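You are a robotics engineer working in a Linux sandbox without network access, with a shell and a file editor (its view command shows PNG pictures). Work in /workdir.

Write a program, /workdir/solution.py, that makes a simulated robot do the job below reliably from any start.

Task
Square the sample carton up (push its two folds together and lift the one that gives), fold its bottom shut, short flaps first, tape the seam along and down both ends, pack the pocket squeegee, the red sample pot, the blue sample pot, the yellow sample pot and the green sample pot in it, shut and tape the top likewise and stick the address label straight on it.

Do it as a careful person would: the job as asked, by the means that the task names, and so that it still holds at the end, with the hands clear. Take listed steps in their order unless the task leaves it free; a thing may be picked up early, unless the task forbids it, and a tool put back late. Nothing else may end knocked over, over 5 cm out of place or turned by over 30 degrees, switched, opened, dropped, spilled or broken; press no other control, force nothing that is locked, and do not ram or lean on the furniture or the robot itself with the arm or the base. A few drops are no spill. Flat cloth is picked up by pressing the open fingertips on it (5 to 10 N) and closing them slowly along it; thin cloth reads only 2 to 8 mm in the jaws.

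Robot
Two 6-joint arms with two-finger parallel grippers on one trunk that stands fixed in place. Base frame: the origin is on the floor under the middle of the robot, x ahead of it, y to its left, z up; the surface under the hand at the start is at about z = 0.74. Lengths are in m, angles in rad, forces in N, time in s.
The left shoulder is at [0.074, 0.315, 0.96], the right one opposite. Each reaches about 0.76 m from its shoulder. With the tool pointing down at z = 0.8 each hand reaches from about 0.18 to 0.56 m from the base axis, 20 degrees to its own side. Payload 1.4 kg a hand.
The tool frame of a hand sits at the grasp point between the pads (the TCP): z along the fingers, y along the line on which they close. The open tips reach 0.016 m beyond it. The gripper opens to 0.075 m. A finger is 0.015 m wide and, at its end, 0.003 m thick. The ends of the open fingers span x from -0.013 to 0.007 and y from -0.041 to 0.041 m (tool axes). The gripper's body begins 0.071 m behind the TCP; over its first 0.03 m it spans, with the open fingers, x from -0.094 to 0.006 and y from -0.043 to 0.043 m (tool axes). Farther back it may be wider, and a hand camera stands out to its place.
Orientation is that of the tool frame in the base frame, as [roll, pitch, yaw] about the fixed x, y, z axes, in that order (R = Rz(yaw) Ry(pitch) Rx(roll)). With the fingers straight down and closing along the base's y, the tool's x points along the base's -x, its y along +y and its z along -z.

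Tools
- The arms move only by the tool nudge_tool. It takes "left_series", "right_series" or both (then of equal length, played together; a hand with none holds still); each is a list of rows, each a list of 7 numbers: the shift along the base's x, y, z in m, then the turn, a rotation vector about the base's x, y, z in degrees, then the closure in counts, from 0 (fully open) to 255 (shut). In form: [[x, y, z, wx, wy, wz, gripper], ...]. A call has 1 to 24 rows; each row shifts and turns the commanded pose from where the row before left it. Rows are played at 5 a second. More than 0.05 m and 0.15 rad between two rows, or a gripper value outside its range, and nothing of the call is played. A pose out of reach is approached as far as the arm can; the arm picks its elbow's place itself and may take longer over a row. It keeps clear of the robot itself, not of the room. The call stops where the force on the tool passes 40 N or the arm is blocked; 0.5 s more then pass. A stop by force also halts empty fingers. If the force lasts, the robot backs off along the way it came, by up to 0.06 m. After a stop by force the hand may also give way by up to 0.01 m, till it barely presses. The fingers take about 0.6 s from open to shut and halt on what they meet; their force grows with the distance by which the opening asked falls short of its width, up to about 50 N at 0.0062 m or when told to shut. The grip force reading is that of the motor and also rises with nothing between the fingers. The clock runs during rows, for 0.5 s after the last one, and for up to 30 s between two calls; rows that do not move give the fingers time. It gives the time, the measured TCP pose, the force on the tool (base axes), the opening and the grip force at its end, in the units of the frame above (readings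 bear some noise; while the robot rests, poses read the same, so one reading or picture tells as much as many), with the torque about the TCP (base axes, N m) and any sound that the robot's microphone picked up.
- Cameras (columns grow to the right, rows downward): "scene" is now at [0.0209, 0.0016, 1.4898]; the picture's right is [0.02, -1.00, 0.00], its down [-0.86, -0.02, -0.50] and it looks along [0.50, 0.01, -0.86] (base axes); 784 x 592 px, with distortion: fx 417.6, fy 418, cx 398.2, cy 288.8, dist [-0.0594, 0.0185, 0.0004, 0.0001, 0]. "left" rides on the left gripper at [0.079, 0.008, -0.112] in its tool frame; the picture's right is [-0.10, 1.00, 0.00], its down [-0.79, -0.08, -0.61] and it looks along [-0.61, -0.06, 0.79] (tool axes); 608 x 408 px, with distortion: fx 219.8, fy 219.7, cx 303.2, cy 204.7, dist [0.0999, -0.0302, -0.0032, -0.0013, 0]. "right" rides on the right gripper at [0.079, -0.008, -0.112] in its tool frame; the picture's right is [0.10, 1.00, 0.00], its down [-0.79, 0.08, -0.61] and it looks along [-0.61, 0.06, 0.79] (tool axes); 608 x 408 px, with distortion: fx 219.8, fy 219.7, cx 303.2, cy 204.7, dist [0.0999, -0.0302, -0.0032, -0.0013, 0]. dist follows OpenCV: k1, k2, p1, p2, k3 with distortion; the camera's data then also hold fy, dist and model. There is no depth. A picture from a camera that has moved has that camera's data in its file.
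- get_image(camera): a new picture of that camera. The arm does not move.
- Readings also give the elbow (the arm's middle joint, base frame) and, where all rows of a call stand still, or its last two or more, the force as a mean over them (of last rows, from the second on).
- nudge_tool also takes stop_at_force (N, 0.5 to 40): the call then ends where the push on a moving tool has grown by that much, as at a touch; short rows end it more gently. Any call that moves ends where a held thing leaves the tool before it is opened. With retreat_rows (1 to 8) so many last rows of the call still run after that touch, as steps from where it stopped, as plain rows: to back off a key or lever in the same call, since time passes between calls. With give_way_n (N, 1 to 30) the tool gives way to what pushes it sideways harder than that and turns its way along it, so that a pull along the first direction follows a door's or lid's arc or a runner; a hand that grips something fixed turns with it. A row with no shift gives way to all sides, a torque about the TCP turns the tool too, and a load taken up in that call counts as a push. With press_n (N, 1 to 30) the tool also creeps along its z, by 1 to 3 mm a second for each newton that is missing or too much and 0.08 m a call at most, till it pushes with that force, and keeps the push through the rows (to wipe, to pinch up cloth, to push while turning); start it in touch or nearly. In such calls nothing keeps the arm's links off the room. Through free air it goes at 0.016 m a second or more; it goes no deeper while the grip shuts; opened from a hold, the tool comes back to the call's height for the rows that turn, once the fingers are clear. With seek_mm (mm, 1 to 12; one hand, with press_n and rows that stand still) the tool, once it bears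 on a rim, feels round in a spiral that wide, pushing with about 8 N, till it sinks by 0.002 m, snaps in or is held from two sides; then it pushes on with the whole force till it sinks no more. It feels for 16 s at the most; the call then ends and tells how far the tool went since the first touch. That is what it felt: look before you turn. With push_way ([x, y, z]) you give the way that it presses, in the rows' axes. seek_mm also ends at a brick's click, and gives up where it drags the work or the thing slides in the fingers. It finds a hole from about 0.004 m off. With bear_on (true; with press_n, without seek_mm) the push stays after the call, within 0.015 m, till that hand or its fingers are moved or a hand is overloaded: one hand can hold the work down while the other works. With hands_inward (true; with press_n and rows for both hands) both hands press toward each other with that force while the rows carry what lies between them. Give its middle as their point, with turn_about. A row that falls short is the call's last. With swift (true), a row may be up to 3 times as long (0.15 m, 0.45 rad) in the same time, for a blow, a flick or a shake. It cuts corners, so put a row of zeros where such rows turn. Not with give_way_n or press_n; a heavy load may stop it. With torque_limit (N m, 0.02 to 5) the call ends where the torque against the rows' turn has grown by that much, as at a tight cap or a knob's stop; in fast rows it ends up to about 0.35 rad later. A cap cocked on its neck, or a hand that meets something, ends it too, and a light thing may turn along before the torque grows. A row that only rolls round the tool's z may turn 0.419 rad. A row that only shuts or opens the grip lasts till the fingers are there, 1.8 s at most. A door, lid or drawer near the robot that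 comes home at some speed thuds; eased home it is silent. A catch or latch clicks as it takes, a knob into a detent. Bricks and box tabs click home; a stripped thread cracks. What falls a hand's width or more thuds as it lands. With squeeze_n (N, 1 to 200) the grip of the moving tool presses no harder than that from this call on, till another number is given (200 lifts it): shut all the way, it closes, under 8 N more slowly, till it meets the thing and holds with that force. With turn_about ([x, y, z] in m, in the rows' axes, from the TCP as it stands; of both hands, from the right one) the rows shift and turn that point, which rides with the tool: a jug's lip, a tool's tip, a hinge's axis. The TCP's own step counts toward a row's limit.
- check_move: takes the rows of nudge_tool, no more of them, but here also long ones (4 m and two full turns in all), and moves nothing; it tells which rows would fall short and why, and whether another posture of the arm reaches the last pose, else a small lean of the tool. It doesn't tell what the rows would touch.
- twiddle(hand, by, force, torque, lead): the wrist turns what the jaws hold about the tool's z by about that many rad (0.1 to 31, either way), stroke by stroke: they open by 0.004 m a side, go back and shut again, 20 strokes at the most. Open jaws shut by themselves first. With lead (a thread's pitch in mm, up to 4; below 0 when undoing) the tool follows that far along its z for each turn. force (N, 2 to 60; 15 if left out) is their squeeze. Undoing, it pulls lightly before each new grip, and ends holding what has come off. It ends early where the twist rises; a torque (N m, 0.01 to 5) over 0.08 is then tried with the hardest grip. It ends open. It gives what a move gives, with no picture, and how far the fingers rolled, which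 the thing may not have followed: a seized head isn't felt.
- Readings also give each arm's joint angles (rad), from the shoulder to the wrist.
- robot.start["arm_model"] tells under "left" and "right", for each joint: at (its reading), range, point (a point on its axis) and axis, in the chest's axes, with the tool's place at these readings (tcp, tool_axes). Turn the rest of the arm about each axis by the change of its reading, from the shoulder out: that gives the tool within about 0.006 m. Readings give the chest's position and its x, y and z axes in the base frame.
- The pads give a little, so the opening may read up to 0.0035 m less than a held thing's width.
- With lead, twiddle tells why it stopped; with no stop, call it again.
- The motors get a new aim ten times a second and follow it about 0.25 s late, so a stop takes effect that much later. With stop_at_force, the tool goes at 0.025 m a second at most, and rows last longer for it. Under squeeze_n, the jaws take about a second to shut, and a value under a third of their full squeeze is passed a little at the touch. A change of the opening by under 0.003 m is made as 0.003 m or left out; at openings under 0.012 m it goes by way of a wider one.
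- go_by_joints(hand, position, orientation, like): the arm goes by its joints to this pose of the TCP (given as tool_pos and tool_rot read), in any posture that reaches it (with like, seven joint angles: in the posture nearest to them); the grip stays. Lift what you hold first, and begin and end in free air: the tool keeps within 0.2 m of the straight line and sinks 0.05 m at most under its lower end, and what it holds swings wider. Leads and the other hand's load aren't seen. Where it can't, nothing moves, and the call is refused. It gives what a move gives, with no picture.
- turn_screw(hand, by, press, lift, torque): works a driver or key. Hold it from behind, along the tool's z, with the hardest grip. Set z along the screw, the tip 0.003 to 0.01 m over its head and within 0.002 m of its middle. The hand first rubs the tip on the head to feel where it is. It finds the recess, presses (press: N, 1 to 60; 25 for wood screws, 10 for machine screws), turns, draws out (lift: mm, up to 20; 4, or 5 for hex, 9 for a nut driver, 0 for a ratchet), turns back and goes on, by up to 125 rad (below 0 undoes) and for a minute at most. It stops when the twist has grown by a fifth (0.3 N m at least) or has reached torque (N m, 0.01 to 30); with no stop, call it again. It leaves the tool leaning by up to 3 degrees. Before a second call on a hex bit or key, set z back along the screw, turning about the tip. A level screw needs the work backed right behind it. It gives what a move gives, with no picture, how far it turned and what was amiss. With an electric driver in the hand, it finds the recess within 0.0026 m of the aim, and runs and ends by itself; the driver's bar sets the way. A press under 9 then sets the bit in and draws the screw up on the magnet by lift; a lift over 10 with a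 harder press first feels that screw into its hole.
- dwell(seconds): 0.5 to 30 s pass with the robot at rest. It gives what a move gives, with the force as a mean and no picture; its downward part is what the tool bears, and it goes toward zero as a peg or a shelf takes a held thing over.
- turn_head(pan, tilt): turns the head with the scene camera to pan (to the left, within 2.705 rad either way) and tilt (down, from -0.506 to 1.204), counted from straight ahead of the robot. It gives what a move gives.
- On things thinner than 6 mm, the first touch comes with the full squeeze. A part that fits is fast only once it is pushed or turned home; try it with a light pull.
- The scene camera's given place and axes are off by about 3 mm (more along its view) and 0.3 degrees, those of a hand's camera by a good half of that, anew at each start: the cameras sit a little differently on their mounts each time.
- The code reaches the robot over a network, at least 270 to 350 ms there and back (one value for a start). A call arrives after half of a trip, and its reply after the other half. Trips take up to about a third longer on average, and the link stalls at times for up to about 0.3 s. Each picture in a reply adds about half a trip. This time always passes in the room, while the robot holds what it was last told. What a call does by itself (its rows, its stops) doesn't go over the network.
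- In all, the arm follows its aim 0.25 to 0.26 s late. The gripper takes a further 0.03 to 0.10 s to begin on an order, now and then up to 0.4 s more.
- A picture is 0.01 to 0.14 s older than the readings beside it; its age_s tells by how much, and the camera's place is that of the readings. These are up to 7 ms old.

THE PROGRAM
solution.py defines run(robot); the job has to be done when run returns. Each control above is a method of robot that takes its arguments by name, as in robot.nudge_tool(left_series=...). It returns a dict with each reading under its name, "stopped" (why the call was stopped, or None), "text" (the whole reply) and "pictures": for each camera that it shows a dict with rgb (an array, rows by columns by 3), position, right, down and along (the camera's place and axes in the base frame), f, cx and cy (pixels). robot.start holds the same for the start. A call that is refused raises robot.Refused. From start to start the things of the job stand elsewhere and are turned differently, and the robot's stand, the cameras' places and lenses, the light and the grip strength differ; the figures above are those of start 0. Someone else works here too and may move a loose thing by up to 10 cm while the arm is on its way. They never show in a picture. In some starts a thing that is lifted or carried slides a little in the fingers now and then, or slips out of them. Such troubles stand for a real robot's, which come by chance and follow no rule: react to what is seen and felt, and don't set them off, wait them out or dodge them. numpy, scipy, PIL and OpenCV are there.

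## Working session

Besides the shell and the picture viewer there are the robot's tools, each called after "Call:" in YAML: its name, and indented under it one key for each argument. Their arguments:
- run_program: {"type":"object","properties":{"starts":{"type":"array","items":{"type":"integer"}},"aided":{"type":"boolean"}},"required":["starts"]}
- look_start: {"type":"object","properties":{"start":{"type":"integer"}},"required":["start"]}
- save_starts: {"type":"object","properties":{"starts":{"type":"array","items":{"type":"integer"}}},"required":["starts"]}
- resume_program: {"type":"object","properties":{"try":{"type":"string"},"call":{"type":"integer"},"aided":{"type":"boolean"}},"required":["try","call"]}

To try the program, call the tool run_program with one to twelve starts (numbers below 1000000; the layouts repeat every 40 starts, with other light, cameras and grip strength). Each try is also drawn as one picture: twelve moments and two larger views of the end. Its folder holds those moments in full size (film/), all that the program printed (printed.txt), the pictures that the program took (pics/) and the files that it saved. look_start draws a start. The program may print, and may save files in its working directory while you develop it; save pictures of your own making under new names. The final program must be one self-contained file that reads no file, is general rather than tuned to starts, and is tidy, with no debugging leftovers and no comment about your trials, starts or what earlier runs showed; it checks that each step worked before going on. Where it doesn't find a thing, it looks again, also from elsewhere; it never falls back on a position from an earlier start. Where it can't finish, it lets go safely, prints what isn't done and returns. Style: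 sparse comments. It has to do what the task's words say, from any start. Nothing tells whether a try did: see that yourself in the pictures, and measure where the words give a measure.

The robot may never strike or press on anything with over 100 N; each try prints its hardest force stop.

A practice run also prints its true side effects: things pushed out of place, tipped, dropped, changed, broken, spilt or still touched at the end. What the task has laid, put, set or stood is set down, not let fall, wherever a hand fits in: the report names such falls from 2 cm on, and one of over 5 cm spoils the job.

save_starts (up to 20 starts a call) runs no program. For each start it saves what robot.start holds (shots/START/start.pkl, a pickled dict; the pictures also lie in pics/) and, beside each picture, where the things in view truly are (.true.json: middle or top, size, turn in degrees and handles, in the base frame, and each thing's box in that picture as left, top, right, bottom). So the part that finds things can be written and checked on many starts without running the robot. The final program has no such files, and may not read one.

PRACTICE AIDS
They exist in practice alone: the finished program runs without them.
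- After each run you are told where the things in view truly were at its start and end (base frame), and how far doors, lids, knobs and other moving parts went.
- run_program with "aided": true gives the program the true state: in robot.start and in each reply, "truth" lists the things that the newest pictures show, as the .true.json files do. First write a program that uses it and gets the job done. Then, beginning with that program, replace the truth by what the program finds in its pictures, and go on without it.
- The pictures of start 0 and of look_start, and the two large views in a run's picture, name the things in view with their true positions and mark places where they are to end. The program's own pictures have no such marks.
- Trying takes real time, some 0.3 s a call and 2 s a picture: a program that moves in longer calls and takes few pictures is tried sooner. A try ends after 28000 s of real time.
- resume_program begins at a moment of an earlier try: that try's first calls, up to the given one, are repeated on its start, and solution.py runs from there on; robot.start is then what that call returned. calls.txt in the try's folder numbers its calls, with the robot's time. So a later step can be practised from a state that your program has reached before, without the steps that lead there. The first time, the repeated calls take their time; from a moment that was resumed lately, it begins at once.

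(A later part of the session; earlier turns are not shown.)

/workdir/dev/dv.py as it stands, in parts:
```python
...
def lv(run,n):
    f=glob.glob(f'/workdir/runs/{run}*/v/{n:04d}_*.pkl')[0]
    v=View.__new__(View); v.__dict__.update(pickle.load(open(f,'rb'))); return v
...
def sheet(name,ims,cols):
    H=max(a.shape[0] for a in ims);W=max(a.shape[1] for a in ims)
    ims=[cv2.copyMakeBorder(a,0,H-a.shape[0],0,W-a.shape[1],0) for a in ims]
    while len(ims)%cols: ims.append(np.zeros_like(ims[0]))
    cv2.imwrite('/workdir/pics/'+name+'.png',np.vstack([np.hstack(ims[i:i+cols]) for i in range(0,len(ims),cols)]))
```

```bash
cd /workdir/dev; cat pack.py dbg.py dv.py f7.py f2.py ov.py show.sh tr.sh
```

```text
PINCH = vec(-0.003, 0, 0.008)
FLOOR = 0.008
# Place in the carton (along, across), then the hand's turn, roll and pitch there, and the way in which to pack tight.
SLOTS = {'squeegee': ((-0.04, 0, 10, 0, 2), (-1, 0)),
         'red': ((0.072, 0.036, 14, 15, 42), (0.8, 0.6)), 'blue': ((0.072, -0.036, -14, -15, 42), (0.8, -0.6)),
         'yellow': ((0.016, 0.036, 0, 15, 6), (0.8, 0.6)), 'green': ((0.016, -0.036, 0, -15, 6), (0.8, -0.6))}
LABEL = Shape([((0, 0, 0.1063), (0.057, 0.038, 0.0003))])


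def tilted(turn, roll, pitch):
    return rot(Z, turn) @ rot(X, roll) @ rot(Y, -pitch) @ DOWN


def aligned(name, x, turn):
    """The thing's place with the turn that it takes on between jaws of that turn."""
    return vec(x[0], x[1], turn if name in POTS else turn + (x[2] - turn + 90) // 180 * 180)


def gripping(name, x, turn, roll, pitch):
    o, C = standing_at(x)
    R = tilted(turn, roll, pitch)
    if name in POTS:
        return o + 0.037 * Z - R @ PINCH, R
    ahead = C[:, 0] * np.sign(C[:, 0] @ rot(Z, turn)[:, 0])
    return o + 0.033 * ahead + (0.016 + 0.03 * abs(R[2, 1])) * Z - R @ PINCH, R


def beads_of(name, x):
    return carried(POT_BEADS if name in POTS else SQUEEGEE_BEADS, *standing_at(x))


class Job(Folder):
    """Packs and labels the carton."""

    def plan_grip(self, name, x, pitch):
        """The hand's turn, roll and pitch for a thing, as near to that pitch as there is room, and that room."""
        room = self.room.judge('left', [name], 0.068)

        def worth(d):
            askew = abs(aligned(name, x, d[0])[2] - x[2]) % 360 if name not in POTS else 0.0
            askew = min(askew, 360 - askew)
            return (min(room(gripping(name, x, *d)), 0.006) - 0.00002 * (abs(d[2] - pitch) + askew + 3 * abs(d[1]))
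                    - 0.0005 * (max(0, abs(d[2] - pitch) - 12) / 8 + max(0, askew - 20) + max(0, abs(d[1]) - 15)))
        turns = range(-110, 111, 20) if name in POTS else (x[2] + 90) % 180 - 90 + vec(-180, 0, 180)
        radial = heading(-homeward('left', x))
        starts = sorted(((t, 0, p) for t in turns for p in (pitch, pitch + 12, 30)), key=lambda d: 1e-6 * abs(d[0] - radial) - worth(d))
        best = max((climb(worth, d, (15, 5, 8), 90, 0.0059) for d in starts[:2]), key=worth)
        return best, room(gripping(name, x, *best))

    def pick(self, name, pitch):
        """Lifts a thing with the left hand. Gives the hand's angles, or nothing if the thing did not come along."""
        body, plans = self.body, []

        def grasp(x):
            plans.append(self.plan_grip(name, x, pitch)[0])
            return gripping(name, x, *plans[-1])
        pose = self.hover('left', name, grasp, 0.068)
        body.jaws(left=0, rows=7, squeeze_n=14)
        x = aligned(name, self.things.pop(name)[1], plans[-1][0])
        self.room.held['left'] = held_by(pose, beads_of(name, x))
        self.upright = pose[1].T @ rot(Z, x[2])
        self.rise(0.08, 'left', skip=['tray'])
        return plans[-1] if self.has_hold() else None

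    def has_hold(self):
        if 0.044 < self.body.width('left') < 0.062:
            return True
        self.room.held['left'] = NOTHING
        return False

    def release(self, opening):
        self.body.jaws(left=opening)
        self.room.held['left'] = NOTHING

    def bring_near(self, name, angles, pitch):
        """Sets the held thing down where the hand can take it anew at that pitch."""
        room, load, spots = self.room.judge('left', width=0.068), self.room.held['left'], []
        blocks = Blocks(self.room.blocks())
        for reach in np.arange(0.28, 0.5, 0.025):
            for turn in range(-50, 61, 6):
                x = vec(*vec(0.06, 0.3) + reach * rot(Z, turn)[:2, 0], turn)
                gaps = blocks.clearance(beads_of(name, x)) - 0.01, 0.3 * (x[0] - self.room.edge - 0.05)
                if min(gaps) > 0:
                    spots.append((min(*gaps, room(gripping(name, x, turn, *angles[1:])), room(gripping(name, x, turn, 0, pitch)), 0.015) - 0.00002 * abs(turn), x))
        if not spots:
            raise Trouble(f'no free place to take the {name} anew')
        x = max(spots, key=lambda spot: spot[0])[1]
        pose = shifted(gripping(name, x, x[2], *angles[1:]), -0.003 * Z)
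        ways = self.ways_up({'left': pose}, 0.085)
        self.room.travel(left=ways['left'][-1])
        if self.has_hold():
            self.descend({'left': ways['left'][1:]})
            self.body.move(left=pose, step=0.008)
            self.things[name] = SHAPES[name], vec(*(pose[0] + pose[1] @ load[:, :3].mean(0))[:2], heading((pose[1] @ self.upright)[:, 0]))
            self.release(0.068)
            self.rise(0.08, 'left', skip=[name])
            return True
        return False

    def inside(self, x):
        """The carton's walls and flaps, and what has been packed."""
        o, C = standing_at(x)
        return WELL.blocks(x[:3]) + [(p + 0.004 * Z, *rest) for name, y in self.packed.items()
                                     for p, *rest in SHAPES[name].blocks((*(o + C @ vec(y[0], y[1], 0))[:2], x[2] + y[2]))]

    def plan_release(self, name, x):
        """Poses that lead up from where the held thing is set down in the carton, and its place there."""
        (start, pull), load, (o, C) = SLOTS[name], self.room.held['left'], standing_at(x)
        around = self.inside(x)
        room, blocks = self.room.judge('left', ['carton'], 0.061, more=around), Blocks(around)

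        def pose_at(d):
            R = C @ tilted(*d[2:])
            balls = carried(load, np.zeros(3), R)
            return o + C @ vec(d[0], d[1], FLOOR) - vec(*balls[:, :2].mean(0), (balls[:, 2] - balls[:, 3]).min()), R

        def worth(d):
            pose = pose_at(d)
            tilt = np.degrees(np.arccos(min(1.0, (pose[1] @ self.upright)[2, 2])))
            tight = min(room(pose) - 0.004, 0) + min(blocks.clearance(carried(load, *pose)) - 0.002, 0)
            return 4 * tight + d[:2] @ pull - 0.0001 * tilt - 0.002 * max(0, tilt - 18) - (name not in POTS) * 0.2 * abs(d[1])
        d = start
        for size in (1.0, 0.4):
            d = climb(worth, d, size * vec(0.008, 0.008, 10, 6, 6), 250)
        pose = pose_at(d)
        way = way_up(self.room.judge('left', ['carton'], 0.061, load, around), pose, 0.19, PINCH, 0.021)
        return way, vec(d[0], d[1], heading((C.T @ pose[1] @ self.upright)[:, 0]))

    def put_in(self, name):
        body = self.body
        for _ in range(4):
            x = self.carton
            way, place = self.plan_release(name, x)
            self.room.travel(left=way[-1])
            if self.in_place():
                break
            self.park('left')
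            self.see_carton()
        if not self.has_hold():
            return False
        for part in (way[5:], way[2:6]):
            self.descend({'left': part})
        if not self.has_hold():
            body.move(left=way[3:], step=0.025)
            return False
        nudge = standing_at(x)[1] @ vec(*SLOTS[name][1], 0) * 0.003
        body.move(left=[way[1], way[0], shifted(way[0], nudge)], step=0.008)
        self.release(0.062)
        body.move(left=way[1:], step=0.02)
        view = body.look('left')
        self.park('left')
        x = self.see_carton()
        o, C = standing_at(x)
        view.p = view.p - 0.004 * Z
        seen, share = fit(view, SHAPES[name], (*(o + C @ vec(place[0], place[1], 0))[:2], x[2] + place[2]), (0.015, 0.015, 0 if name in POTS else 12), self.inside(x))
        self.packed[name] = vec(*(C.T @ (standing_at(seen)[0] - o))[:2], seen[2] - x[2]) if share > 0.5 else place
        return True

    def packing_room(self, x):
        o, C = standing_at(x)
        poses = [touch(o + C @ vec(s, w, height), C @ tilted(0, 400 * w, pitch))
                 for s, w, height, pitch in ((-0.01, 0, 0.012, 0), (0.015, 0, 0.09, 6), (0.02, 0.036, 0.03, 4), (0.02, -0.036, 0.03, 4), (0.075, 0, 0.03, 42))]
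        return self.room.spare([{'left': pose} for pose in poses])

    def pack(self, name):
        pitch = SLOTS[name][0][4]
        self.arrange(self.packing_room, (0.36, -0.04, -62))
        for _ in range(6):
            angles = self.pick(name, pitch)
            if angles is None:
                self.search('left', name)
            elif abs(angles[2] - pitch) > 16 or abs(angles[1]) > 8:
                if not self.bring_near(name, angles, pitch):
                    self.search('left', name)
            elif self.put_in(name):
                return self.body.jaws(left=0, rows=1, squeeze_n=200)
            else:
                self.search('left', name)
        raise Trouble(f'the {name} could not be packed')

    def label_grip(self, x, more=()):
        """The room for the hand at the label's end, and its dip and turn."""
        o, C = standing_at(x)
        room = self.room.judge('right', ['feeder', 'carton'], 0.03, more=[FEEDER.blocks(x)[0], *more])
        options = [(min(0.008, *(room(pinching(o + 0.075 * Z - back * C[:, 1], C[:, 1], dip, turn)) for back in (0.043, 0.088)))
                    - 0.00005 * (abs(dip - 28) + abs(turn - 9)), dip, turn) for dip in (28, 36, 44) for turn in (9, 0, 22, -12)]
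        return max(options)

    def label_place(self, x):
        c, u, w = self.top(x)
        return c - 0.034 * w, u

    def labelling_room(self, x):
        middle, u = self.label_place(x)
        o, C = standing_at(self.things['feeder'][1])
        _, dip, turn = self.grip_for_label
        hand = np.concatenate(arm_beads('right', pinching(o + 0.075 * Z - 0.07 * C[:, 1], C[:, 1], dip, turn), 0.03))
        stations = [{'right': laying(middle, -u, 0.075, turn)}, {'right': shifted(laying(middle, -u, 0.008, turn), 0.03 * u)},
                    {h: on_label(h, middle, u, 0.05, 5) for h in SIDE}]
        return min(self.room.spare(stations, (0.045, 0.045)), Blocks(Carton(270).blocks(x)).clearance(hand) - 0.01)

    def peel(self):
        body = self.body
        for _ in range(3):
            self.search('right', 'feeder')
            o, C = standing_at(self.things['feeder'][1])
            _, dip, turn = self.label_grip(self.things['feeder'][1], Carton(270).blocks(self.carton))
            along, end = C[:, 1], o + 0.075 * Z - 0.043 * C[:, 1]
            body.jaws(right=0.04, rows=1)
            ways = self.ways_up({'right': pinching(end - 0.03 * along, along, dip, turn)}, 0.08)
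            self.room.travel(right=ways['right'][-1])
            self.descend(ways)
            body.move(right=pinching(end, along, dip, turn), step=0.01)
            body.settle('right')
            body.jaws(right=0)
            body.move(right=[pinching(end - back * along + up * Z, along, dip, turn) for back, up in ((0.012, 0.003), (0.03, 0.012), (0.045, 0.04), (0.045, 0.08))], step=0.006)
            body.move(right=pinching(end - 0.045 * along + 0.16 * Z, along, 30, turn), step=0.015)
            if self.holds_label():
                return turn
        raise Trouble('the label could not be peeled off')

    def holds_label(self):
        self.body.look('right')
        return True

    def label(self):
        body = self.body
        self.grip_for_label = self.label_grip(self.things['feeder'][1])
        self.arrange(self.labelling_room, (0.41, -0.06, -90))
        turn = self.peel()
        p, R = pinching(np.zeros(3), X, 25, turn)
        self.room.held['right'] = held_by((p, R), np.concatenate([beads((0.02, y, -0.01), (0.075, y, -0.062), 0.012, 4) for y in (-0.03, 0, 0.03)]))

        def over(x):
            middle, u = self.label_place(x)
            return {'right': laying(middle, -u, 0.08, turn)}
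        middle, u = self.label_place(self.begin(over, 0.04))
        body.move(right=[laying(middle, -u, height, turn) for height in (0.062, 0.045, 0.025, 0.008)], step=0.006)
        self.room.held['right'] = NOTHING
        body.jaws(left=0.045, rows=1)
        self.room.travel(left=on_label('left', middle, u, 0.02, 0, 0.07))
        body.move(left=on_label('left', middle, u, 0.02, 0, 0.015))
        body.settle('left')
        body.follow([{'left': on_label('left', middle, u, 0.02, force)} for force in (2, 5)], limit=4, yielding=['left'], step=0.008)
        body.jaws(right=0.012)
        body.move(right=[shifted(laying(middle, -u, 0.01, turn), 0.03 * u), shifted(laying(middle, -u, 0.05, turn), 0.035 * u)], step=0.008)
        body.jaws(right=0.045, rows=1)
        body.move(right=[on_label('right', middle, u, 0.03, 0, 0.06), on_label('right', middle, u, 0.012, 0, 0.02)], step=0.025)
        body.settle('right')
        body.follow([{'left': on_label('left', middle, u, 0.02, 5), 'right': on_label('right', middle, u, 0.012, 5)}] +
                    [{h: on_label(h, middle, u, along, 5) for h in SIDE} for along in (0.025, 0.038, 0.052)], limit=4, yielding=SIDE, step=0.008)
        body.let_up(*SIDE)
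        self.finish(0.06)

    def let_go(self):
        self.park()

    def steps(self):
        closing = [('fold the short {} flaps', self.fold_short), ('fold the long {} flaps', self.fold_long), ('tape the {}', self.tape)]
        return ([('look round', self.take_stock), ('square the carton', self.square_up), ('turn it bottom up', self.roll_over)]
                + [(text.format('bottom'), step) for text, step in closing] + [('lay it on its side', self.roll_over), ('stand it upright', self.roll_over)]
                + [(f'pack the {name}' + ' pot' * (name in POTS), lambda name=name: self.pack(name)) for name in SLOTS]
                + [(text.format('top'), step) for text, step in closing] + [('stick the label on', self.label)])


def run(robot):
    job = Job(robot)
    steps = job.steps()
    for i, (_, step) in enumerate(steps):
        try:
            step()
        except (Trouble, robot.Refused) as trouble:
            job.let_go()
            print(f'Stopped, as {trouble}. Not done:', '; '.join(text for text, _ in steps[i:]))
            return


import pickle, time, os, sys, traceback
np.set_printoptions(precision=4, suppress=True, linewidth=200)
LOG = open('log.txt', 'w')
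RESUME, STOP, T0 = None, 99, time.time()


def log(*a):
    print(*a, file=LOG, flush=True)


class Counted:
    def __init__(self, robot, n=0):
        self._r, self.n, self.start, self.Refused = robot, n, robot.start, robot.Refused
        self.truth = {t['name']: t for t in robot.start.get('truth') or []}
        self.fresh = []

    def __getattr__(self, name):
        f = getattr(self._r, name)

        def g(**kw):
            r = f(**kw)
            self.n += 1
            if r.get('truth'):
                self.fresh = [t['name'] for t in r['truth']]
                self.truth.update({t['name']: t for t in r['truth']})
            if name != 'get_image':
                extra = [l[:150] for l in r['text'].split('\n') if not l.startswith(('time_s', 'left_', 'right_', 'chest', 'head pan', 'left joints', 'right joints', 'stops so far', 'heard: rip'))]
                if any(extra):
                    log(f'  #{self.n} {name}', extra)
                TRACE.write(f'#{self.n} {name} {sys._getframe(2).f_code.co_name} {callers()} {state(JOB.body, r)} {"RIP" * ("rip" in r["text"].split())}\n'); TRACE.flush()
            return r
        return g


TRACE = open('trace.txt', 'w')


def callers():
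    f, out = sys._getframe(2), []
    while f:
        if isinstance(f.f_locals.get('self'), Bench) and not f.f_code.co_name.startswith(('_', '<')): out.append(f.f_code.co_name)
        f = f.f_back
    return '<'.join(out[:3])


def state(b, r):
    b.last, s = r if 'left_tool_pos' in r else b.last, ''
    for h in SIDE:
        (p, R), (p0, R0) = b.pose(h), b.aim(h)
        if np.linalg.norm(p0 - PARK[h][0]) > .01:
            s += f' | {h[0]} {(p * 1000).round().astype(int)} lag {((p - p0) * 1000).round().astype(int)} {np.degrees(np.linalg.norm(logm(R @ R0.T))):.0f}d F {np.array(b.last[h + "_force"]).round().astype(int)} w{b.width(h) * 1000:.0f}'
    return f't={b.last["time_s"]:.0f}' + s


def _wrap(owner, name, after):
    f = owner[name] if isinstance(owner, dict) else getattr(owner, name)

    def _g(*a, **k):
        r = f(*a, **k)
        after(r, *a, **k)
        return r
    owner.__setitem__(name, _g) if isinstance(owner, dict) else setattr(owner, name, _g)


def _saved(v, b, camera='scene'):
    v.n = n = b.robot.n
    v.truth = {k: b.robot.truth[k] for k in b.robot.fresh}
    os.makedirs('v', exist_ok=True)
    v.things = {k: (getattr(s, 'roll', None), x) for k, (s, x) in JOB.things.items()}
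    pickle.dump(v.__dict__, open(f'v/{n:04d}_{camera}.pkl', 'wb'))


def truth_of(view):
    T = view.truth
    ang = ' '.join(''.join(w[0] for w in k[14:].split()).replace('f', 'F', 1 if 'front' in k else 0).rstrip('f') + f"={T[k]['now']:.0f}" for k in sorted(T) if 'now' in T[k] and abs(T[k]['now']) > 1.5)
    P = {k[14:].split()[0]: vec(*T[k]['centre']) for k in T if k.endswith('wall')}
    if 'sample carton' in T: P['front'] = vec(*T['sample carton']['centre'])
    for a, b, turn in (('left', 'right', 0), ('front', 'back', None)):
        if a in P and b in P:
            return f'{((P[a] + P[b]) * 500).round().astype(int)} {heading(P[b] - P[a]):.1f} {ang}'
    return ang


def fx(x):
    return '[' + ' '.join(f'{v:.0f}' for v in np.multiply(x[:2], 1000)) + ' ' + ' '.join(f'{v:.1f}' if i < 2 else f'{v:.0f}' for i, v in enumerate(x[2:])) + ']'


SHARES = []
_wrap(Body, 'look', _saved)
_wrap(Bench, 'look', lambda v, job, *a: callers().split('<')[0] not in ('in_place', 'see_carton', 'views', 'calibrate', 'take_stock') and log(f'  #{v.n} look', truth_of(v)))
_wrap(globals(), 'fit', lambda r, *a, **k: SHARES.append(round(r[1], 2)))


def _located(r, job, view, **free):
    if callers().startswith('in_place') and r[1] > SEEN and abs((r[0] - job.carton)[:2]).max() < .003: return
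    log(f'  #{view.n} {callers().split("<")[0]} {fx(r[0])} {r[1]:.2f} {"" if r[1] > SEEN else "NOT FOUND"} | T {truth_of(view)}'); SHARES.clear()


TRUE_NAME = {'gun': 'red tape gun', 'feeder': 'address label', 'squeegee': 'pocket squeegee', 'tray': 'goods tray', **{c: c + ' sample pot' for c in POTS}}


def off(job, name):
    t, x = job.body.robot.truth.get(TRUE_NAME[name]), job.things[name][1]
    return f'{name} {fx(x)}' + (f' err {fx((*(x[:2] - t["centre"][:2]), ((x[2] - t["yaw"] + 180) % 360 - 180) * (name not in POTS)))}' if t else '')


def _moved(r, b, left=None, right=None, **kw):
    for h, w in (('left', left), ('right', right)):
        if w is None: continue
        w = w if isinstance(w, list) else [w]
        ms = [b.cal[h].joints(*p[:2]) for p in w]
        k = int(np.argmin([m for _, m in ms])); q, m = ms[k]
        if m < 0.055:
            log(f'  !! #{b.robot.n} {callers()} {h} margin {m:.2f} at {k}/{len(w)} j{int(np.argmin(np.minimum(q - Q_MIN, Q_MAX - q))) + 1}')


def _arranged(r, job, need, usual):
    log(f'  arranged {fx(job.carton[:3])} need {need(job.carton) * 1000:.0f} stand {job.standing_room(job.roll, job.carton) * 1000:.0f}')


def _packed(r, job, name):
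    o, C = standing_at(job.carton); T = job.body.robot.truth
    log(f'  put_in {r} {SHARES}', {k: (fx(y), fx((*(C.T @ (vec(*T[TRUE_NAME[k]]['centre']) - o))[:2], T[TRUE_NAME[k]]['centre'][2] * 1000, T[TRUE_NAME[k]]['tilt'])) if TRUE_NAME[k] in T else '') for k, y in job.packed.items()})


def _released(r, job, name, x):
    way, place = r; C = standing_at(x)[1]
    room = job.room.judge('left', ['carton'], 0.061, job.room.held['left'], job.inside(x))
    log(f'  release {fx(place)} hand {Rotation.from_matrix(C.T @ way[0][1] @ DOWN).as_euler("ZXY", degrees=True).round() * (1, 1, -1)} room {[round(room(p) * 1000) for p in way]}')


_wrap(Bench, 'locate', _located)
_wrap(Bench, 'search', lambda r, job, h, *names: log('  search', '; '.join(off(job, n) for n in names)))
_wrap(Bench, 'arrange', _arranged)
_wrap(Folder, 'hover', lambda r, job, h, name, *a: log(f'  #{job.body.robot.n} hover', off(job, name), SHARES[-1:]))
_wrap(Job, 'plan_grip', lambda r, job, name, *a: log(f'  grip {name} {r[0].round()} room {r[1] * 1000:.0f}'))
_wrap(Job, 'plan_release', _released)
_wrap(Job, 'put_in', _packed)
_wrap(Body, 'move', _moved)
_wrap(Room, 'route', lambda r, room, h, goal: r[1] < -0.004 and log(f'  !! route {h} {callers()} {r[1] * 1000:.0f}'))


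def keep(job, i):
    b = job.body
    d = {k: v for k, v in b.__dict__.items() if k not in ('robot', 'cal', 'last')}
    more = {k: v for k, v in job.__dict__.items() if k not in ('body', 'room', 'things')}
    things = {k: (getattr(s, 'roll', None), x) for k, (s, x) in job.things.items()}
    room = {k: v for k, v in job.room.__dict__.items() if k not in ('body', 'things', 'known')}
    pickle.dump((d, {h: c.x for h, c in b.cal.items()}, b.robot.n, b.robot.truth, more, things, room), open(f'state_{i}.pkl', 'wb'))


def run(robot):
    global JOB
    JOB = job = Job(Counted(robot))
    b, first = job.body, 0
    if RESUME:
        first = RESUME[1]
        d, cal, b.robot.n, b.robot.truth, more, things, room = pickle.load(open(f'/workdir/runs/{RESUME[0]}/state_{first}.pkl', 'rb'))
        b.__dict__.update(d); job.__dict__.update(more); job.room.__dict__.update(room)
        b.cal = {h: Calibration(h, x) for h, x in cal.items()}
        job.things.update({k: (SHAPES[k] if r is None else Carton(r), x) for k, (r, x) in things.items()})
    for i, (text, step) in list(enumerate(job.steps()))[first:STOP]:
        keep(job, i)
        log(f'== {i} {text} call {b.robot.n} t={b.last["time_s"]:.0f} real {time.time() - T0:.0f}')
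        try:
            step()
            if i == 0: log('  edge', round(job.room.edge, 3), 'poster', [p[0].round(3) for p in job.room.fixed[2:]])
        except Exception:
            log(traceback.format_exc()[-900:])
            return
    keep(job, i + 1)
    log(f'== end call {b.robot.n} t={b.last["time_s"]:.0f} real {time.time() - T0:.0f}')
import os, pickle, json, sys, glob, time
for _f in ('kin','cam','arms','see','find','room','poses','job','pack'): exec(open(f'/workdir/dev/{_f}.py').read())
np.set_printoptions(precision=4,suppress=True,linewidth=160)
def load(path):
    pic,last,truth=pickle.load(open(path,'rb'))
    return View(pic),last,{t['name']:t for t in (truth or [])}
def lv(run,n):
    f=glob.glob(f'/workdir/runs/{run}*/v/{n:04d}_*.pkl')[0]
    v=View.__new__(View); v.__dict__.update(pickle.load(open(f,'rb'))); return v
def start_view(s,cam='scene'):
    d=pickle.load(open(f'/workdir/shots/{s}/start.pkl','rb')); v=View(d['pictures'][cam]); v.name=cam; v.given=v.p,v.R
    v.hands={h:(np.array(d[h+'_tool_pos']),Rotation.from_euler('xyz',d[h+'_tool_rot']).as_matrix(),d[h+'_gripper_width']) for h in SIDE}
    v.truth={t['name']:t for t in json.load(open(f'/workdir/shots/{s}/pics/000_{cam}.true.json'))['things']}
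    return v
def ortho(v,o,ex,ey,ur,vr,res=0.0005,grid=0.01,gain=1.0):
    us=np.arange(ur[0],ur[1]-1e-9,res); vs=np.arange(vr[1],vr[0]+1e-9,-res)
    P=o+us[None,:,None]*ex+vs[:,None,None]*ey
    px=v.project(P).astype(np.float32)
    im=cv2.remap(v.rgb,px[...,0],px[...,1],cv2.INTER_CUBIC)[...,::-1]
    im=(255*(im/255.)**(1/gain)).astype(np.uint8).copy()
    if grid:
        for u in np.arange(np.ceil(ur[0]/grid)*grid,ur[1],grid):
            for w in np.arange(np.ceil(vr[0]/grid)*grid,vr[1],grid):
                c=(int(round((u-ur[0])/res)),int(round((vr[1]-w)/res)))
                big=abs(u/grid/5-round(u/grid/5))<.01 and abs(w/grid/5-round(w/grid/5))<.01
                cv2.circle(im,c,2 if big else 1 if grid/res>25 else 0,(255,255,0),-1)
                if big: cv2.putText(im,f'{u*1000:.0f},{w*1000:.0f}',(c[0]+3,c[1]-3),0,0.33,(255,255,0),1,cv2.LINE_AA)
    return im
def sheet(name,ims,cols):
    H=max(a.shape[0] for a in ims);W=max(a.shape[1] for a in ims)
    ims=[cv2.copyMakeBorder(a,0,H-a.shape[0],0,W-a.shape[1],0) for a in ims]
    while len(ims)%cols: ims.append(np.zeros_like(ims[0]))
    cv2.imwrite('/workdir/pics/'+name+'.png',np.vstack([np.hstack(ims[i:i+cols]) for i in range(0,len(ims),cols)]))
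from dv import *
from f2 import draw
class J(Job):
    def __init__(s,v):
        s.room=Room(None); s.things=s.room.things
        s.things.update({k:(SHAPES[k] if r is None else Carton(r),x) for k,(r,x) in v.things.items()})
if __name__=='__main__':
  ims=[]
  for n,x in ((183,(.416,-.06,-88.7,88.7,0,0,0,0)),(197,(.413,-.058,-87.1,88.7,0,106,0,84)),(197,(.410,-.058,-86.5,88.5,0,92,0,92))):
    ims.append(draw(lv('052',n),Carton(90),vec(*x),2,115,105))
  sheet('b',ims,3)
from dv import *
def draw(v,shape,x,s=3,w=110,h=90):
    P=shape.points(np.array([x]))[0]; seen=in_sight(v,P,shape.blocks(x)); px=v.project(P[seen]); c=px.mean(0).astype(int)
    o=np.maximum(c-(w,h),0); im=cv2.resize((255*(v.rgb[o[1]:o[1]+2*h,o[0]:o[0]+2*w,::-1]/255.)**.7).astype(np.uint8),None,fx=s,fy=s,interpolation=cv2.INTER_CUBIC)
    for p in (px-o+.5)*s-.5: cv2.circle(im,(int(round(p[0])),int(round(p[1]))),1,(255,255,0),-1)
    return im
if __name__=='__main__':
  ims=[]
  for run,n,roll,g,sp in (('015',83,0,(.338,-.05,-91,100,0,0,0),(.05,.05,10,20,0,0,0)),('019',110,0,(.33,-.14,-90,90,0,0,0),(.03,.03,10,8,0,0,0)),('027',123,90,(.39,-.08,-90,90,0,0,0),(.03,.03,10,8,0,0,0)),
     ('039',174,90,(.43,-.07,-50,90,90,45,45),(.03,.03,12,0,0,20,20)),('040',260,90,(.43,-.07,-50,90,90,90,90),(.03,.03,14,0,0,0,0)),('041',273,180,(.41,-.08,-90,90,0,0,0),(.03,.03,12,0,0,0,0)),('041',284,270,(.41,-.08,-90,90,0,0,0),(.03,.03,14,0,0,0,0)),('030',134,90,(.41,-.08,-90,90,80,0,0),(.03,.03,14,0,30,0,0))):
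    fs=sorted(glob.glob(f'/workdir/runs/{run}*/v/*scene.pkl')); n=min((int(f[-14:-10]) for f in fs),key=lambda k:abs(k-n))
    v=lv(run,n); v.p,v.R=v.given; t0=time.time(); x,sh=fit(v,Carton(roll),g,sp)
    T=v.truth; print(run,n,x.round(3),round(sh,2),f'{time.time()-t0:.1f}s',{k[14:]:(T[k]['centre'],T[k].get('yaw'),T[k].get('now')) for k in T if k=='sample carton' or k.endswith('wall')})
    ims.append(draw(v,Carton(roll),x,2))
  sheet('b',ims,4)
from dv import *
# ov.py run n... : crops round the carton with the expected model
from f2 import draw
ims=[]
for n in sys.argv[2:]:
    v=lv(sys.argv[1],int(n)); r,x=v.things['carton']
    im=draw(v,Carton(r),x,2,130,100) if v.name=='scene' else cv2.resize(v.rgb[::-1,::-1,::-1],(520,349),interpolation=cv2.INTER_AREA)
    cv2.putText(im,n,(3,14),0,0.5,(0,255,255),1); ims.append(im)
sheet('b',ims,min(3,len(ims)))
#!/bin/bash
# show.sh [cols scale] : log and montage of the newest run
cd /workdir; R=$(ls -d runs/* | tail -1); echo $R; cut -c1-${W:-230} $R/log.txt; tail -5 $R/printed.txt; [ -n "$1" ] && python3 dev/mont.py a $1 $2 $3 $R/v/*.jpg
#!/bin/bash
# tr.sh first last [run] : trace lines
R=$(ls -d /workdir/runs/$3* | tail -1); awk -v a=$1 -v b=$2 '{n=substr($1,2)+0} n>=a&&n<=b' $R/trace.txt | grep -v "turn_head" | cut -d' ' -f1,4- | sed 's/<[a-z_<]*//; s/\[ */[/g; s/  */ /g' | cut -c1-170
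```

```bash
cd /workdir/dev; cat > f10.py <<'E'
from dv import *
ims=[]
for r,n in (('052',183),('052',197),('053',210),('054',257)):
    v=lv(r,n); ims.append(cv2.resize(v.rgb[90:400,260:640,::-1],None,fx=2,fy=2,interpolation=cv2.INTER_CUBIC))
sheet('b',ims,2)
E
python3 f10.py; ls /workdir/runs/053*/v /workdir/runs/054*/v; cat /workdir/runs/054*/log.txt | cut -c1-200
```

```text
/workdir/runs/053_start16/v:
0186_scene.pkl
0192_scene.pkl
0197_scene.pkl
0200_scene.pkl
0210_scene.pkl
0213_scene.pkl
0239_scene.pkl
0242_scene.pkl
0263_scene.pkl
0266_scene.pkl
0276_scene.pkl
0280_scene.pkl
0289_scene.pkl
0291_scene.pkl
0293_scene.pkl
0297_scene.pkl
0317_scene.pkl

/workdir/runs/054_start16/v:
0201_scene.pkl
0210_scene.pkl
0212_scene.pkl
0252_scene.pkl
0257_scene.pkl
0260_scene.pkl
0262_scene.pkl
0264_scene.pkl
0266_scene.pkl
0268_scene.pkl
0270_scene.pkl
0272_scene.pkl
0274_scene.pkl
0278_scene.pkl
0287_scene.pkl
0289_scene.pkl
0291_scene.pkl
== 4 fold the long bottom flaps call 197 t=476 real 57
  #210 see_carton [442 -41 -52.9 88.7 0 88 0 88] 0.68  | T 
  arranged [442 -41 -52.9] need 22 stand 19
  #252 look [ 401 -134  866] 65.8 bw=90 Fb=78 lb=91 lw=90 rb=91
  #257 see_carton [522 -151 -68.6 88.7 83 88 77 88] 0.62  | T Fb=48 Ft=2 lb=91 lw=88 rb=91
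== 5 tape the bottom call 257 t=607 real 189
  #260 in_place [541 -221 -96.8 88.7 83 88 77 88] 0.66  | T [ 391 -144  866] 65.8 bw=92 Fb=48 lb=91 lw=88 rb=91
  #262 see_carton [522 -151 -68.7 88.7 83 88 77 88] 0.62  | T Fb=48 Ft=2 lb=91 lw=88 rb=91
  #264 in_place [540 -220 -97.5 88.7 83 88 77 88] 0.68  | T [ 391 -144  866] 65.8 bw=92 Fb=48 lb=91 lw=88 rb=91
  #266 see_carton [522 -151 -68.7 88.7 83 88 77 88] 0.62  | T Fb=48 Ft=2 lb=91 lw=88 rb=91
  #268 in_place [540 -221 -96.8 88.7 83 88 77 88] 0.66  | T [ 391 -144  866] 65.8 bw=92 Fb=48 lb=91 lw=88 rb=91
  #270 see_carton [502 -150 -76.9 88.7 83 88 77 88] 0.60 NOT FOUND | T Fb=48 Ft=2 lb=91 lw=88 rb=91
  #272 see_carton [509 -145 -79.4 88.7 83 88 77 88] 0.59 NOT FOUND | T Fb=48 Ft=2 lb=91 lw=88 rb=91
  #274 see_carton [618 -71 -84.2 88.7 83 88 77 88] 0.63  | T Fb=48 Ft=2 lb=91 lw=88 rb=91
  #287 see_carton [461 -74 -52.3 88.7 83 88 77 88] 0.50 NOT FOUND | T Fb=48 lb=91 lw=88 rb=91
  #289 see_carton [450 -62 -47.1 88.7 83 88 77 88] 0.47 NOT FOUND | T Fb=48 lb=91 rb=91 rw=88
  #291 see_carton [487 -151 -31.3 88.7 83 88 77 88] 0.55 NOT FOUND | T Fb=48 lb=91 rb=91 rw=88
ent call last):
  File "solution.py", line 2267, in run
    step()
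    ~~~~^^
  File "solution.py", line 1804, in tape
    self.arrange(self.taping_room, TAPING)
    ~~~~~~~~~~~~^^^^^^^^^^^^^^^^^^^^^^^^^^
  File "solution.py", line 2160, in _g
    r = f(*a, **k)
  File "solution.py", line 1455, in arrange
    (self.carry if self.carton[3] > 45 else self.slide)(best)
    ~~~~~~~~~~~~~~~~~~~~~~~~~~~~~~~~~~~~~~~~~~~~~~~~~~~^^^^^^
  File "solution.py", line 1489, in carry
    self.put(spot, self.roll, pitch)
    ~~~~~~~~^^^^^^^^^^^^^^^^^^^^^^^^
  File "solution.py", line 1483, in put
    self.finish(0.08)
    ~~~~~~~~~~~^^^^^^
  File "solution.py", line 1427, in finish
    return self.see_carton(**free)
           ~~~~~~~~~~~~~~~^^^^^^^^
  File "solution.py", line 1393, in see_carton
    raise Trouble('the carton is not as it should be')
<run_path>.Trouble: the carton is not as it should be
```

View /workdir/pics/b.png

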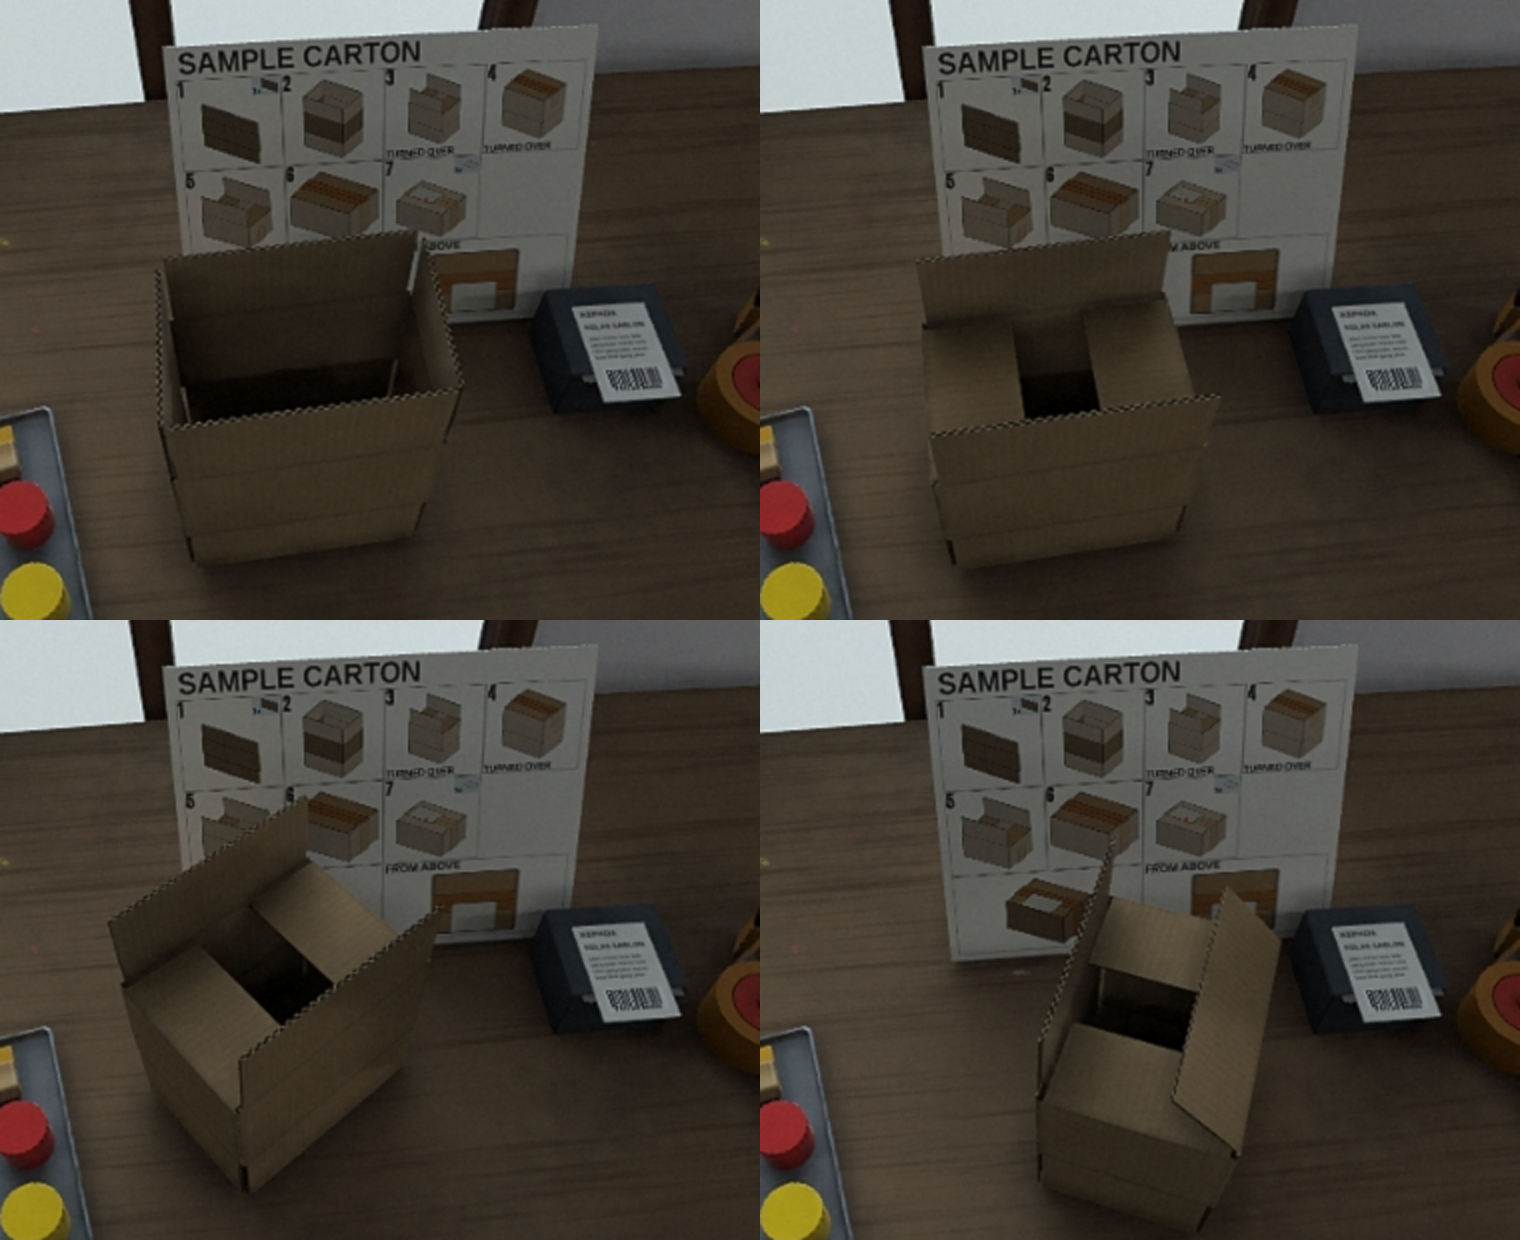

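```bash
cd /workdir/dev; for r in 046 047 048 049 050; do ls /workdir/runs/$r*/v | head -40 | tr '\n' ' '; echo; done; cat > f11.py <<'E'
from dv import *
for r in ('048','047','046','049'):
  for f in sorted(glob.glob(f'/workdir/runs/{r}*/v/*scene.pkl'))[:6]:
    v=lv(r,int(f[-14:-10])); print(r,v.n,v.given[0],v.given[1][:,2], v.rgb.mean())
for r,n in (('052',183),('052',197),('053',210),('054',257),('054',274)):
    v=lv(r,n); print(r,v.n,v.given[0],v.given[1][:,2], v.rgb.mean())
E
python3 f11.py
```

```text
0301_scene.jpg 0301_scene.pkl 0303_scene.jpg 0303_scene.pkl 0305_scene.jpg 0305_scene.pkl 0307_scene.jpg 0307_scene.pkl 0309_scene.jpg 0309_scene.pkl 0316_scene.jpg 0316_scene.pkl 0318_scene.jpg 0318_scene.pkl 0320_scene.jpg 0320_scene.pkl 0322_scene.jpg 0322_scene.pkl 0327_scene.jpg 0327_scene.pkl 0330_scene.jpg 0330_scene.pkl 0333_right.jpg 0333_right.pkl 
0003_scene.pkl 0005_left.pkl 0007_left.pkl 0009_left.pkl 0011_left.pkl 0014_left.pkl 0016_left.pkl 0019_right.pkl 0021_right.pkl 0023_right.pkl 0026_right.pkl 0028_right.pkl 0030_right.pkl 0033_scene.pkl 0035_scene.pkl 0037_scene.pkl 0041_scene.pkl 0054_scene.pkl 0057_scene.pkl 0069_scene.pkl 0072_scene.pkl 0085_scene.pkl 0087_scene.pkl 0089_scene.pkl 
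0003_scene.pkl 0005_scene.pkl 0007_scene.pkl 0009_left.pkl 0011_left.pkl 0013_left.pkl 0015_left.pkl 0018_left.pkl 0020_left.pkl 0023_right.pkl 0025_right.pkl 0027_right.pkl 0030_right.pkl 0032_right.pkl 0034_right.pkl 0036_scene.pkl 0038_scene.pkl 0040_scene.pkl 0044_scene.pkl 0059_scene.pkl 0062_scene.pkl 0073_scene.pkl 0076_scene.pkl 0089_scene.pkl 0092_scene.pkl 0104_scene.pkl 0107_scene.pkl 0119_scene.pkl 0122_scene.pkl 0137_scene.pkl 0140_scene.pkl 0169_scene.pkl 0172_scene.pkl 0194_scene.pkl 0197_scene.pkl 0219_scene.pkl 0222_scene.pkl 0244_scene.pkl 0247_scene.pkl 0269_scene.pkl 
0045_scene.pkl 0059_scene.pkl 0063_scene.pkl 0075_scene.pkl 0078_scene.pkl 0093_scene.pkl 0096_scene.pkl 0130_scene.pkl 0135_scene.pkl 0137_scene.pkl 0141_scene.pkl 0165_scene.pkl 0170_scene.pkl 0173_scene.pkl 0196_scene.pkl 0201_scene.pkl 0203_scene.pkl 0207_scene.pkl 0231_scene.pkl 0236_scene.pkl 0239_scene.pkl 0263_scene.pkl 0268_scene.pkl 0272_scene.pkl 0274_scene.pkl 0276_scene.pkl 0285_scene.pkl 0288_scene.pkl 0290_scene.pkl 0292_scene.pkl 0301_scene.pkl 0303_scene.pkl 0305_scene.pkl 0308_scene.pkl 0317_scene.pkl 0320_scene.pkl 0322_scene.pkl 0324_scene.pkl 0333_scene.pkl 0335_scene.pkl 
0045_scene.pkl 0059_scene.pkl 0063_scene.pkl 0076_scene.pkl 0079_scene.pkl 0094_scene.pkl 0097_scene.pkl 
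048 3 [0.0181 0.0271 1.4927] [ 0.4968  0.2101 -0.8421] 83.00408867094134
048 5 [ 0.0134 -0.0363  1.4928] [ 0.4601 -0.2816 -0.842 ] 84.34781066142673
048 7 [ 0.0233 -0.0068  1.4928] [ 0.5368 -0.0531 -0.842 ] 81.63744771557272
048 36 [ 0.0233 -0.0068  1.4928] [ 0.5368 -0.0531 -0.842 ] 81.65153721961758
048 38 [0.0181 0.0272 1.4928] [ 0.4966  0.2108 -0.842 ] 82.98461487635595
048 40 [ 0.0182 -0.027   1.4928] [ 0.4971 -0.2096 -0.842 ] 83.52394238945578
047 3 [ 0.0233 -0.0069  1.4928] [ 0.537  -0.0541 -0.8418] 81.66405316349513
047 33 [ 0.0233 -0.0069  1.4928] [ 0.537  -0.0541 -0.8418] 81.65974185282221
047 35 [0.0182 0.027  1.4928] [ 0.4975  0.2093 -0.8418] 83.11119633664276
047 37 [ 0.0182 -0.0271  1.4928] [ 0.497  -0.2105 -0.8418] 83.73830638674389
047 41 [ 0.0233 -0.0069  1.4928] [ 0.5371 -0.0534 -0.8418] 80.98482243404118
047 54 [ 0.0233 -0.0069  1.4928] [ 0.5371 -0.0534 -0.8418] 81.87548837102409
046 301 [ 0.0233 -0.0069  1.4928] [ 0.537  -0.0541 -0.8418] 81.1800279233315
046 303 [ 0.0233 -0.0069  1.4928] [ 0.537  -0.0541 -0.8418] 81.05201797779922
046 305 [ 0.0233 -0.0069  1.4928] [ 0.537  -0.0541 -0.8418] 81.03123922710977
046 307 [ 0.0233 -0.0069  1.4928] [ 0.537  -0.0541 -0.8418] 81.02775814717779
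046 309 [ 0.0233 -0.0069  1.4928] [ 0.537  -0.0541 -0.8418] 81.00565504918184
046 316 [ 0.0232 -0.0069  1.4928] [ 0.5371 -0.0541 -0.8418] 79.37046461321015
049 45 [ 0.0233 -0.0069  1.4928] [ 0.5368 -0.0538 -0.842 ] 80.77262522407612
049 59 [ 0.0233 -0.0069  1.4928] [ 0.5368 -0.0538 -0.842 ] 81.82124974145063
049 63 [ 0.0233 -0.0069  1.4928] [ 0.5368 -0.0538 -0.842 ] 80.78146473961206
049 75 [ 0.0233 -0.0069  1.4928] [ 0.5368 -0.0538 -0.842 ] 81.8097004849237
049 78 [ 0.0233 -0.0069  1.4928] [ 0.5368 -0.0538 -0.842 ] 82.64881167838757
049 93 [ 0.0233 -0.0069  1.4928] [ 0.5368 -0.0538 -0.842 ] 81.60416379389594
052 183 [ 0.0233 -0.0069  1.4928] [ 0.5368 -0.054  -0.842 ] 76.41614525877918
052 197 [ 0.0233 -0.0069  1.4928] [ 0.5368 -0.054  -0.842 ] 76.82837995840228
053 210 [ 0.0233 -0.0069  1.4928] [ 0.5368 -0.054  -0.842 ] 76.82940625574554
054 257 [ 0.0233 -0.0069  1.4928] [ 0.5368 -0.054  -0.842 ] 79.12866350087332
054 274 [ 0.0194 -0.024   1.4928] [ 0.5064 -0.186  -0.842 ] 80.24496116013974
```

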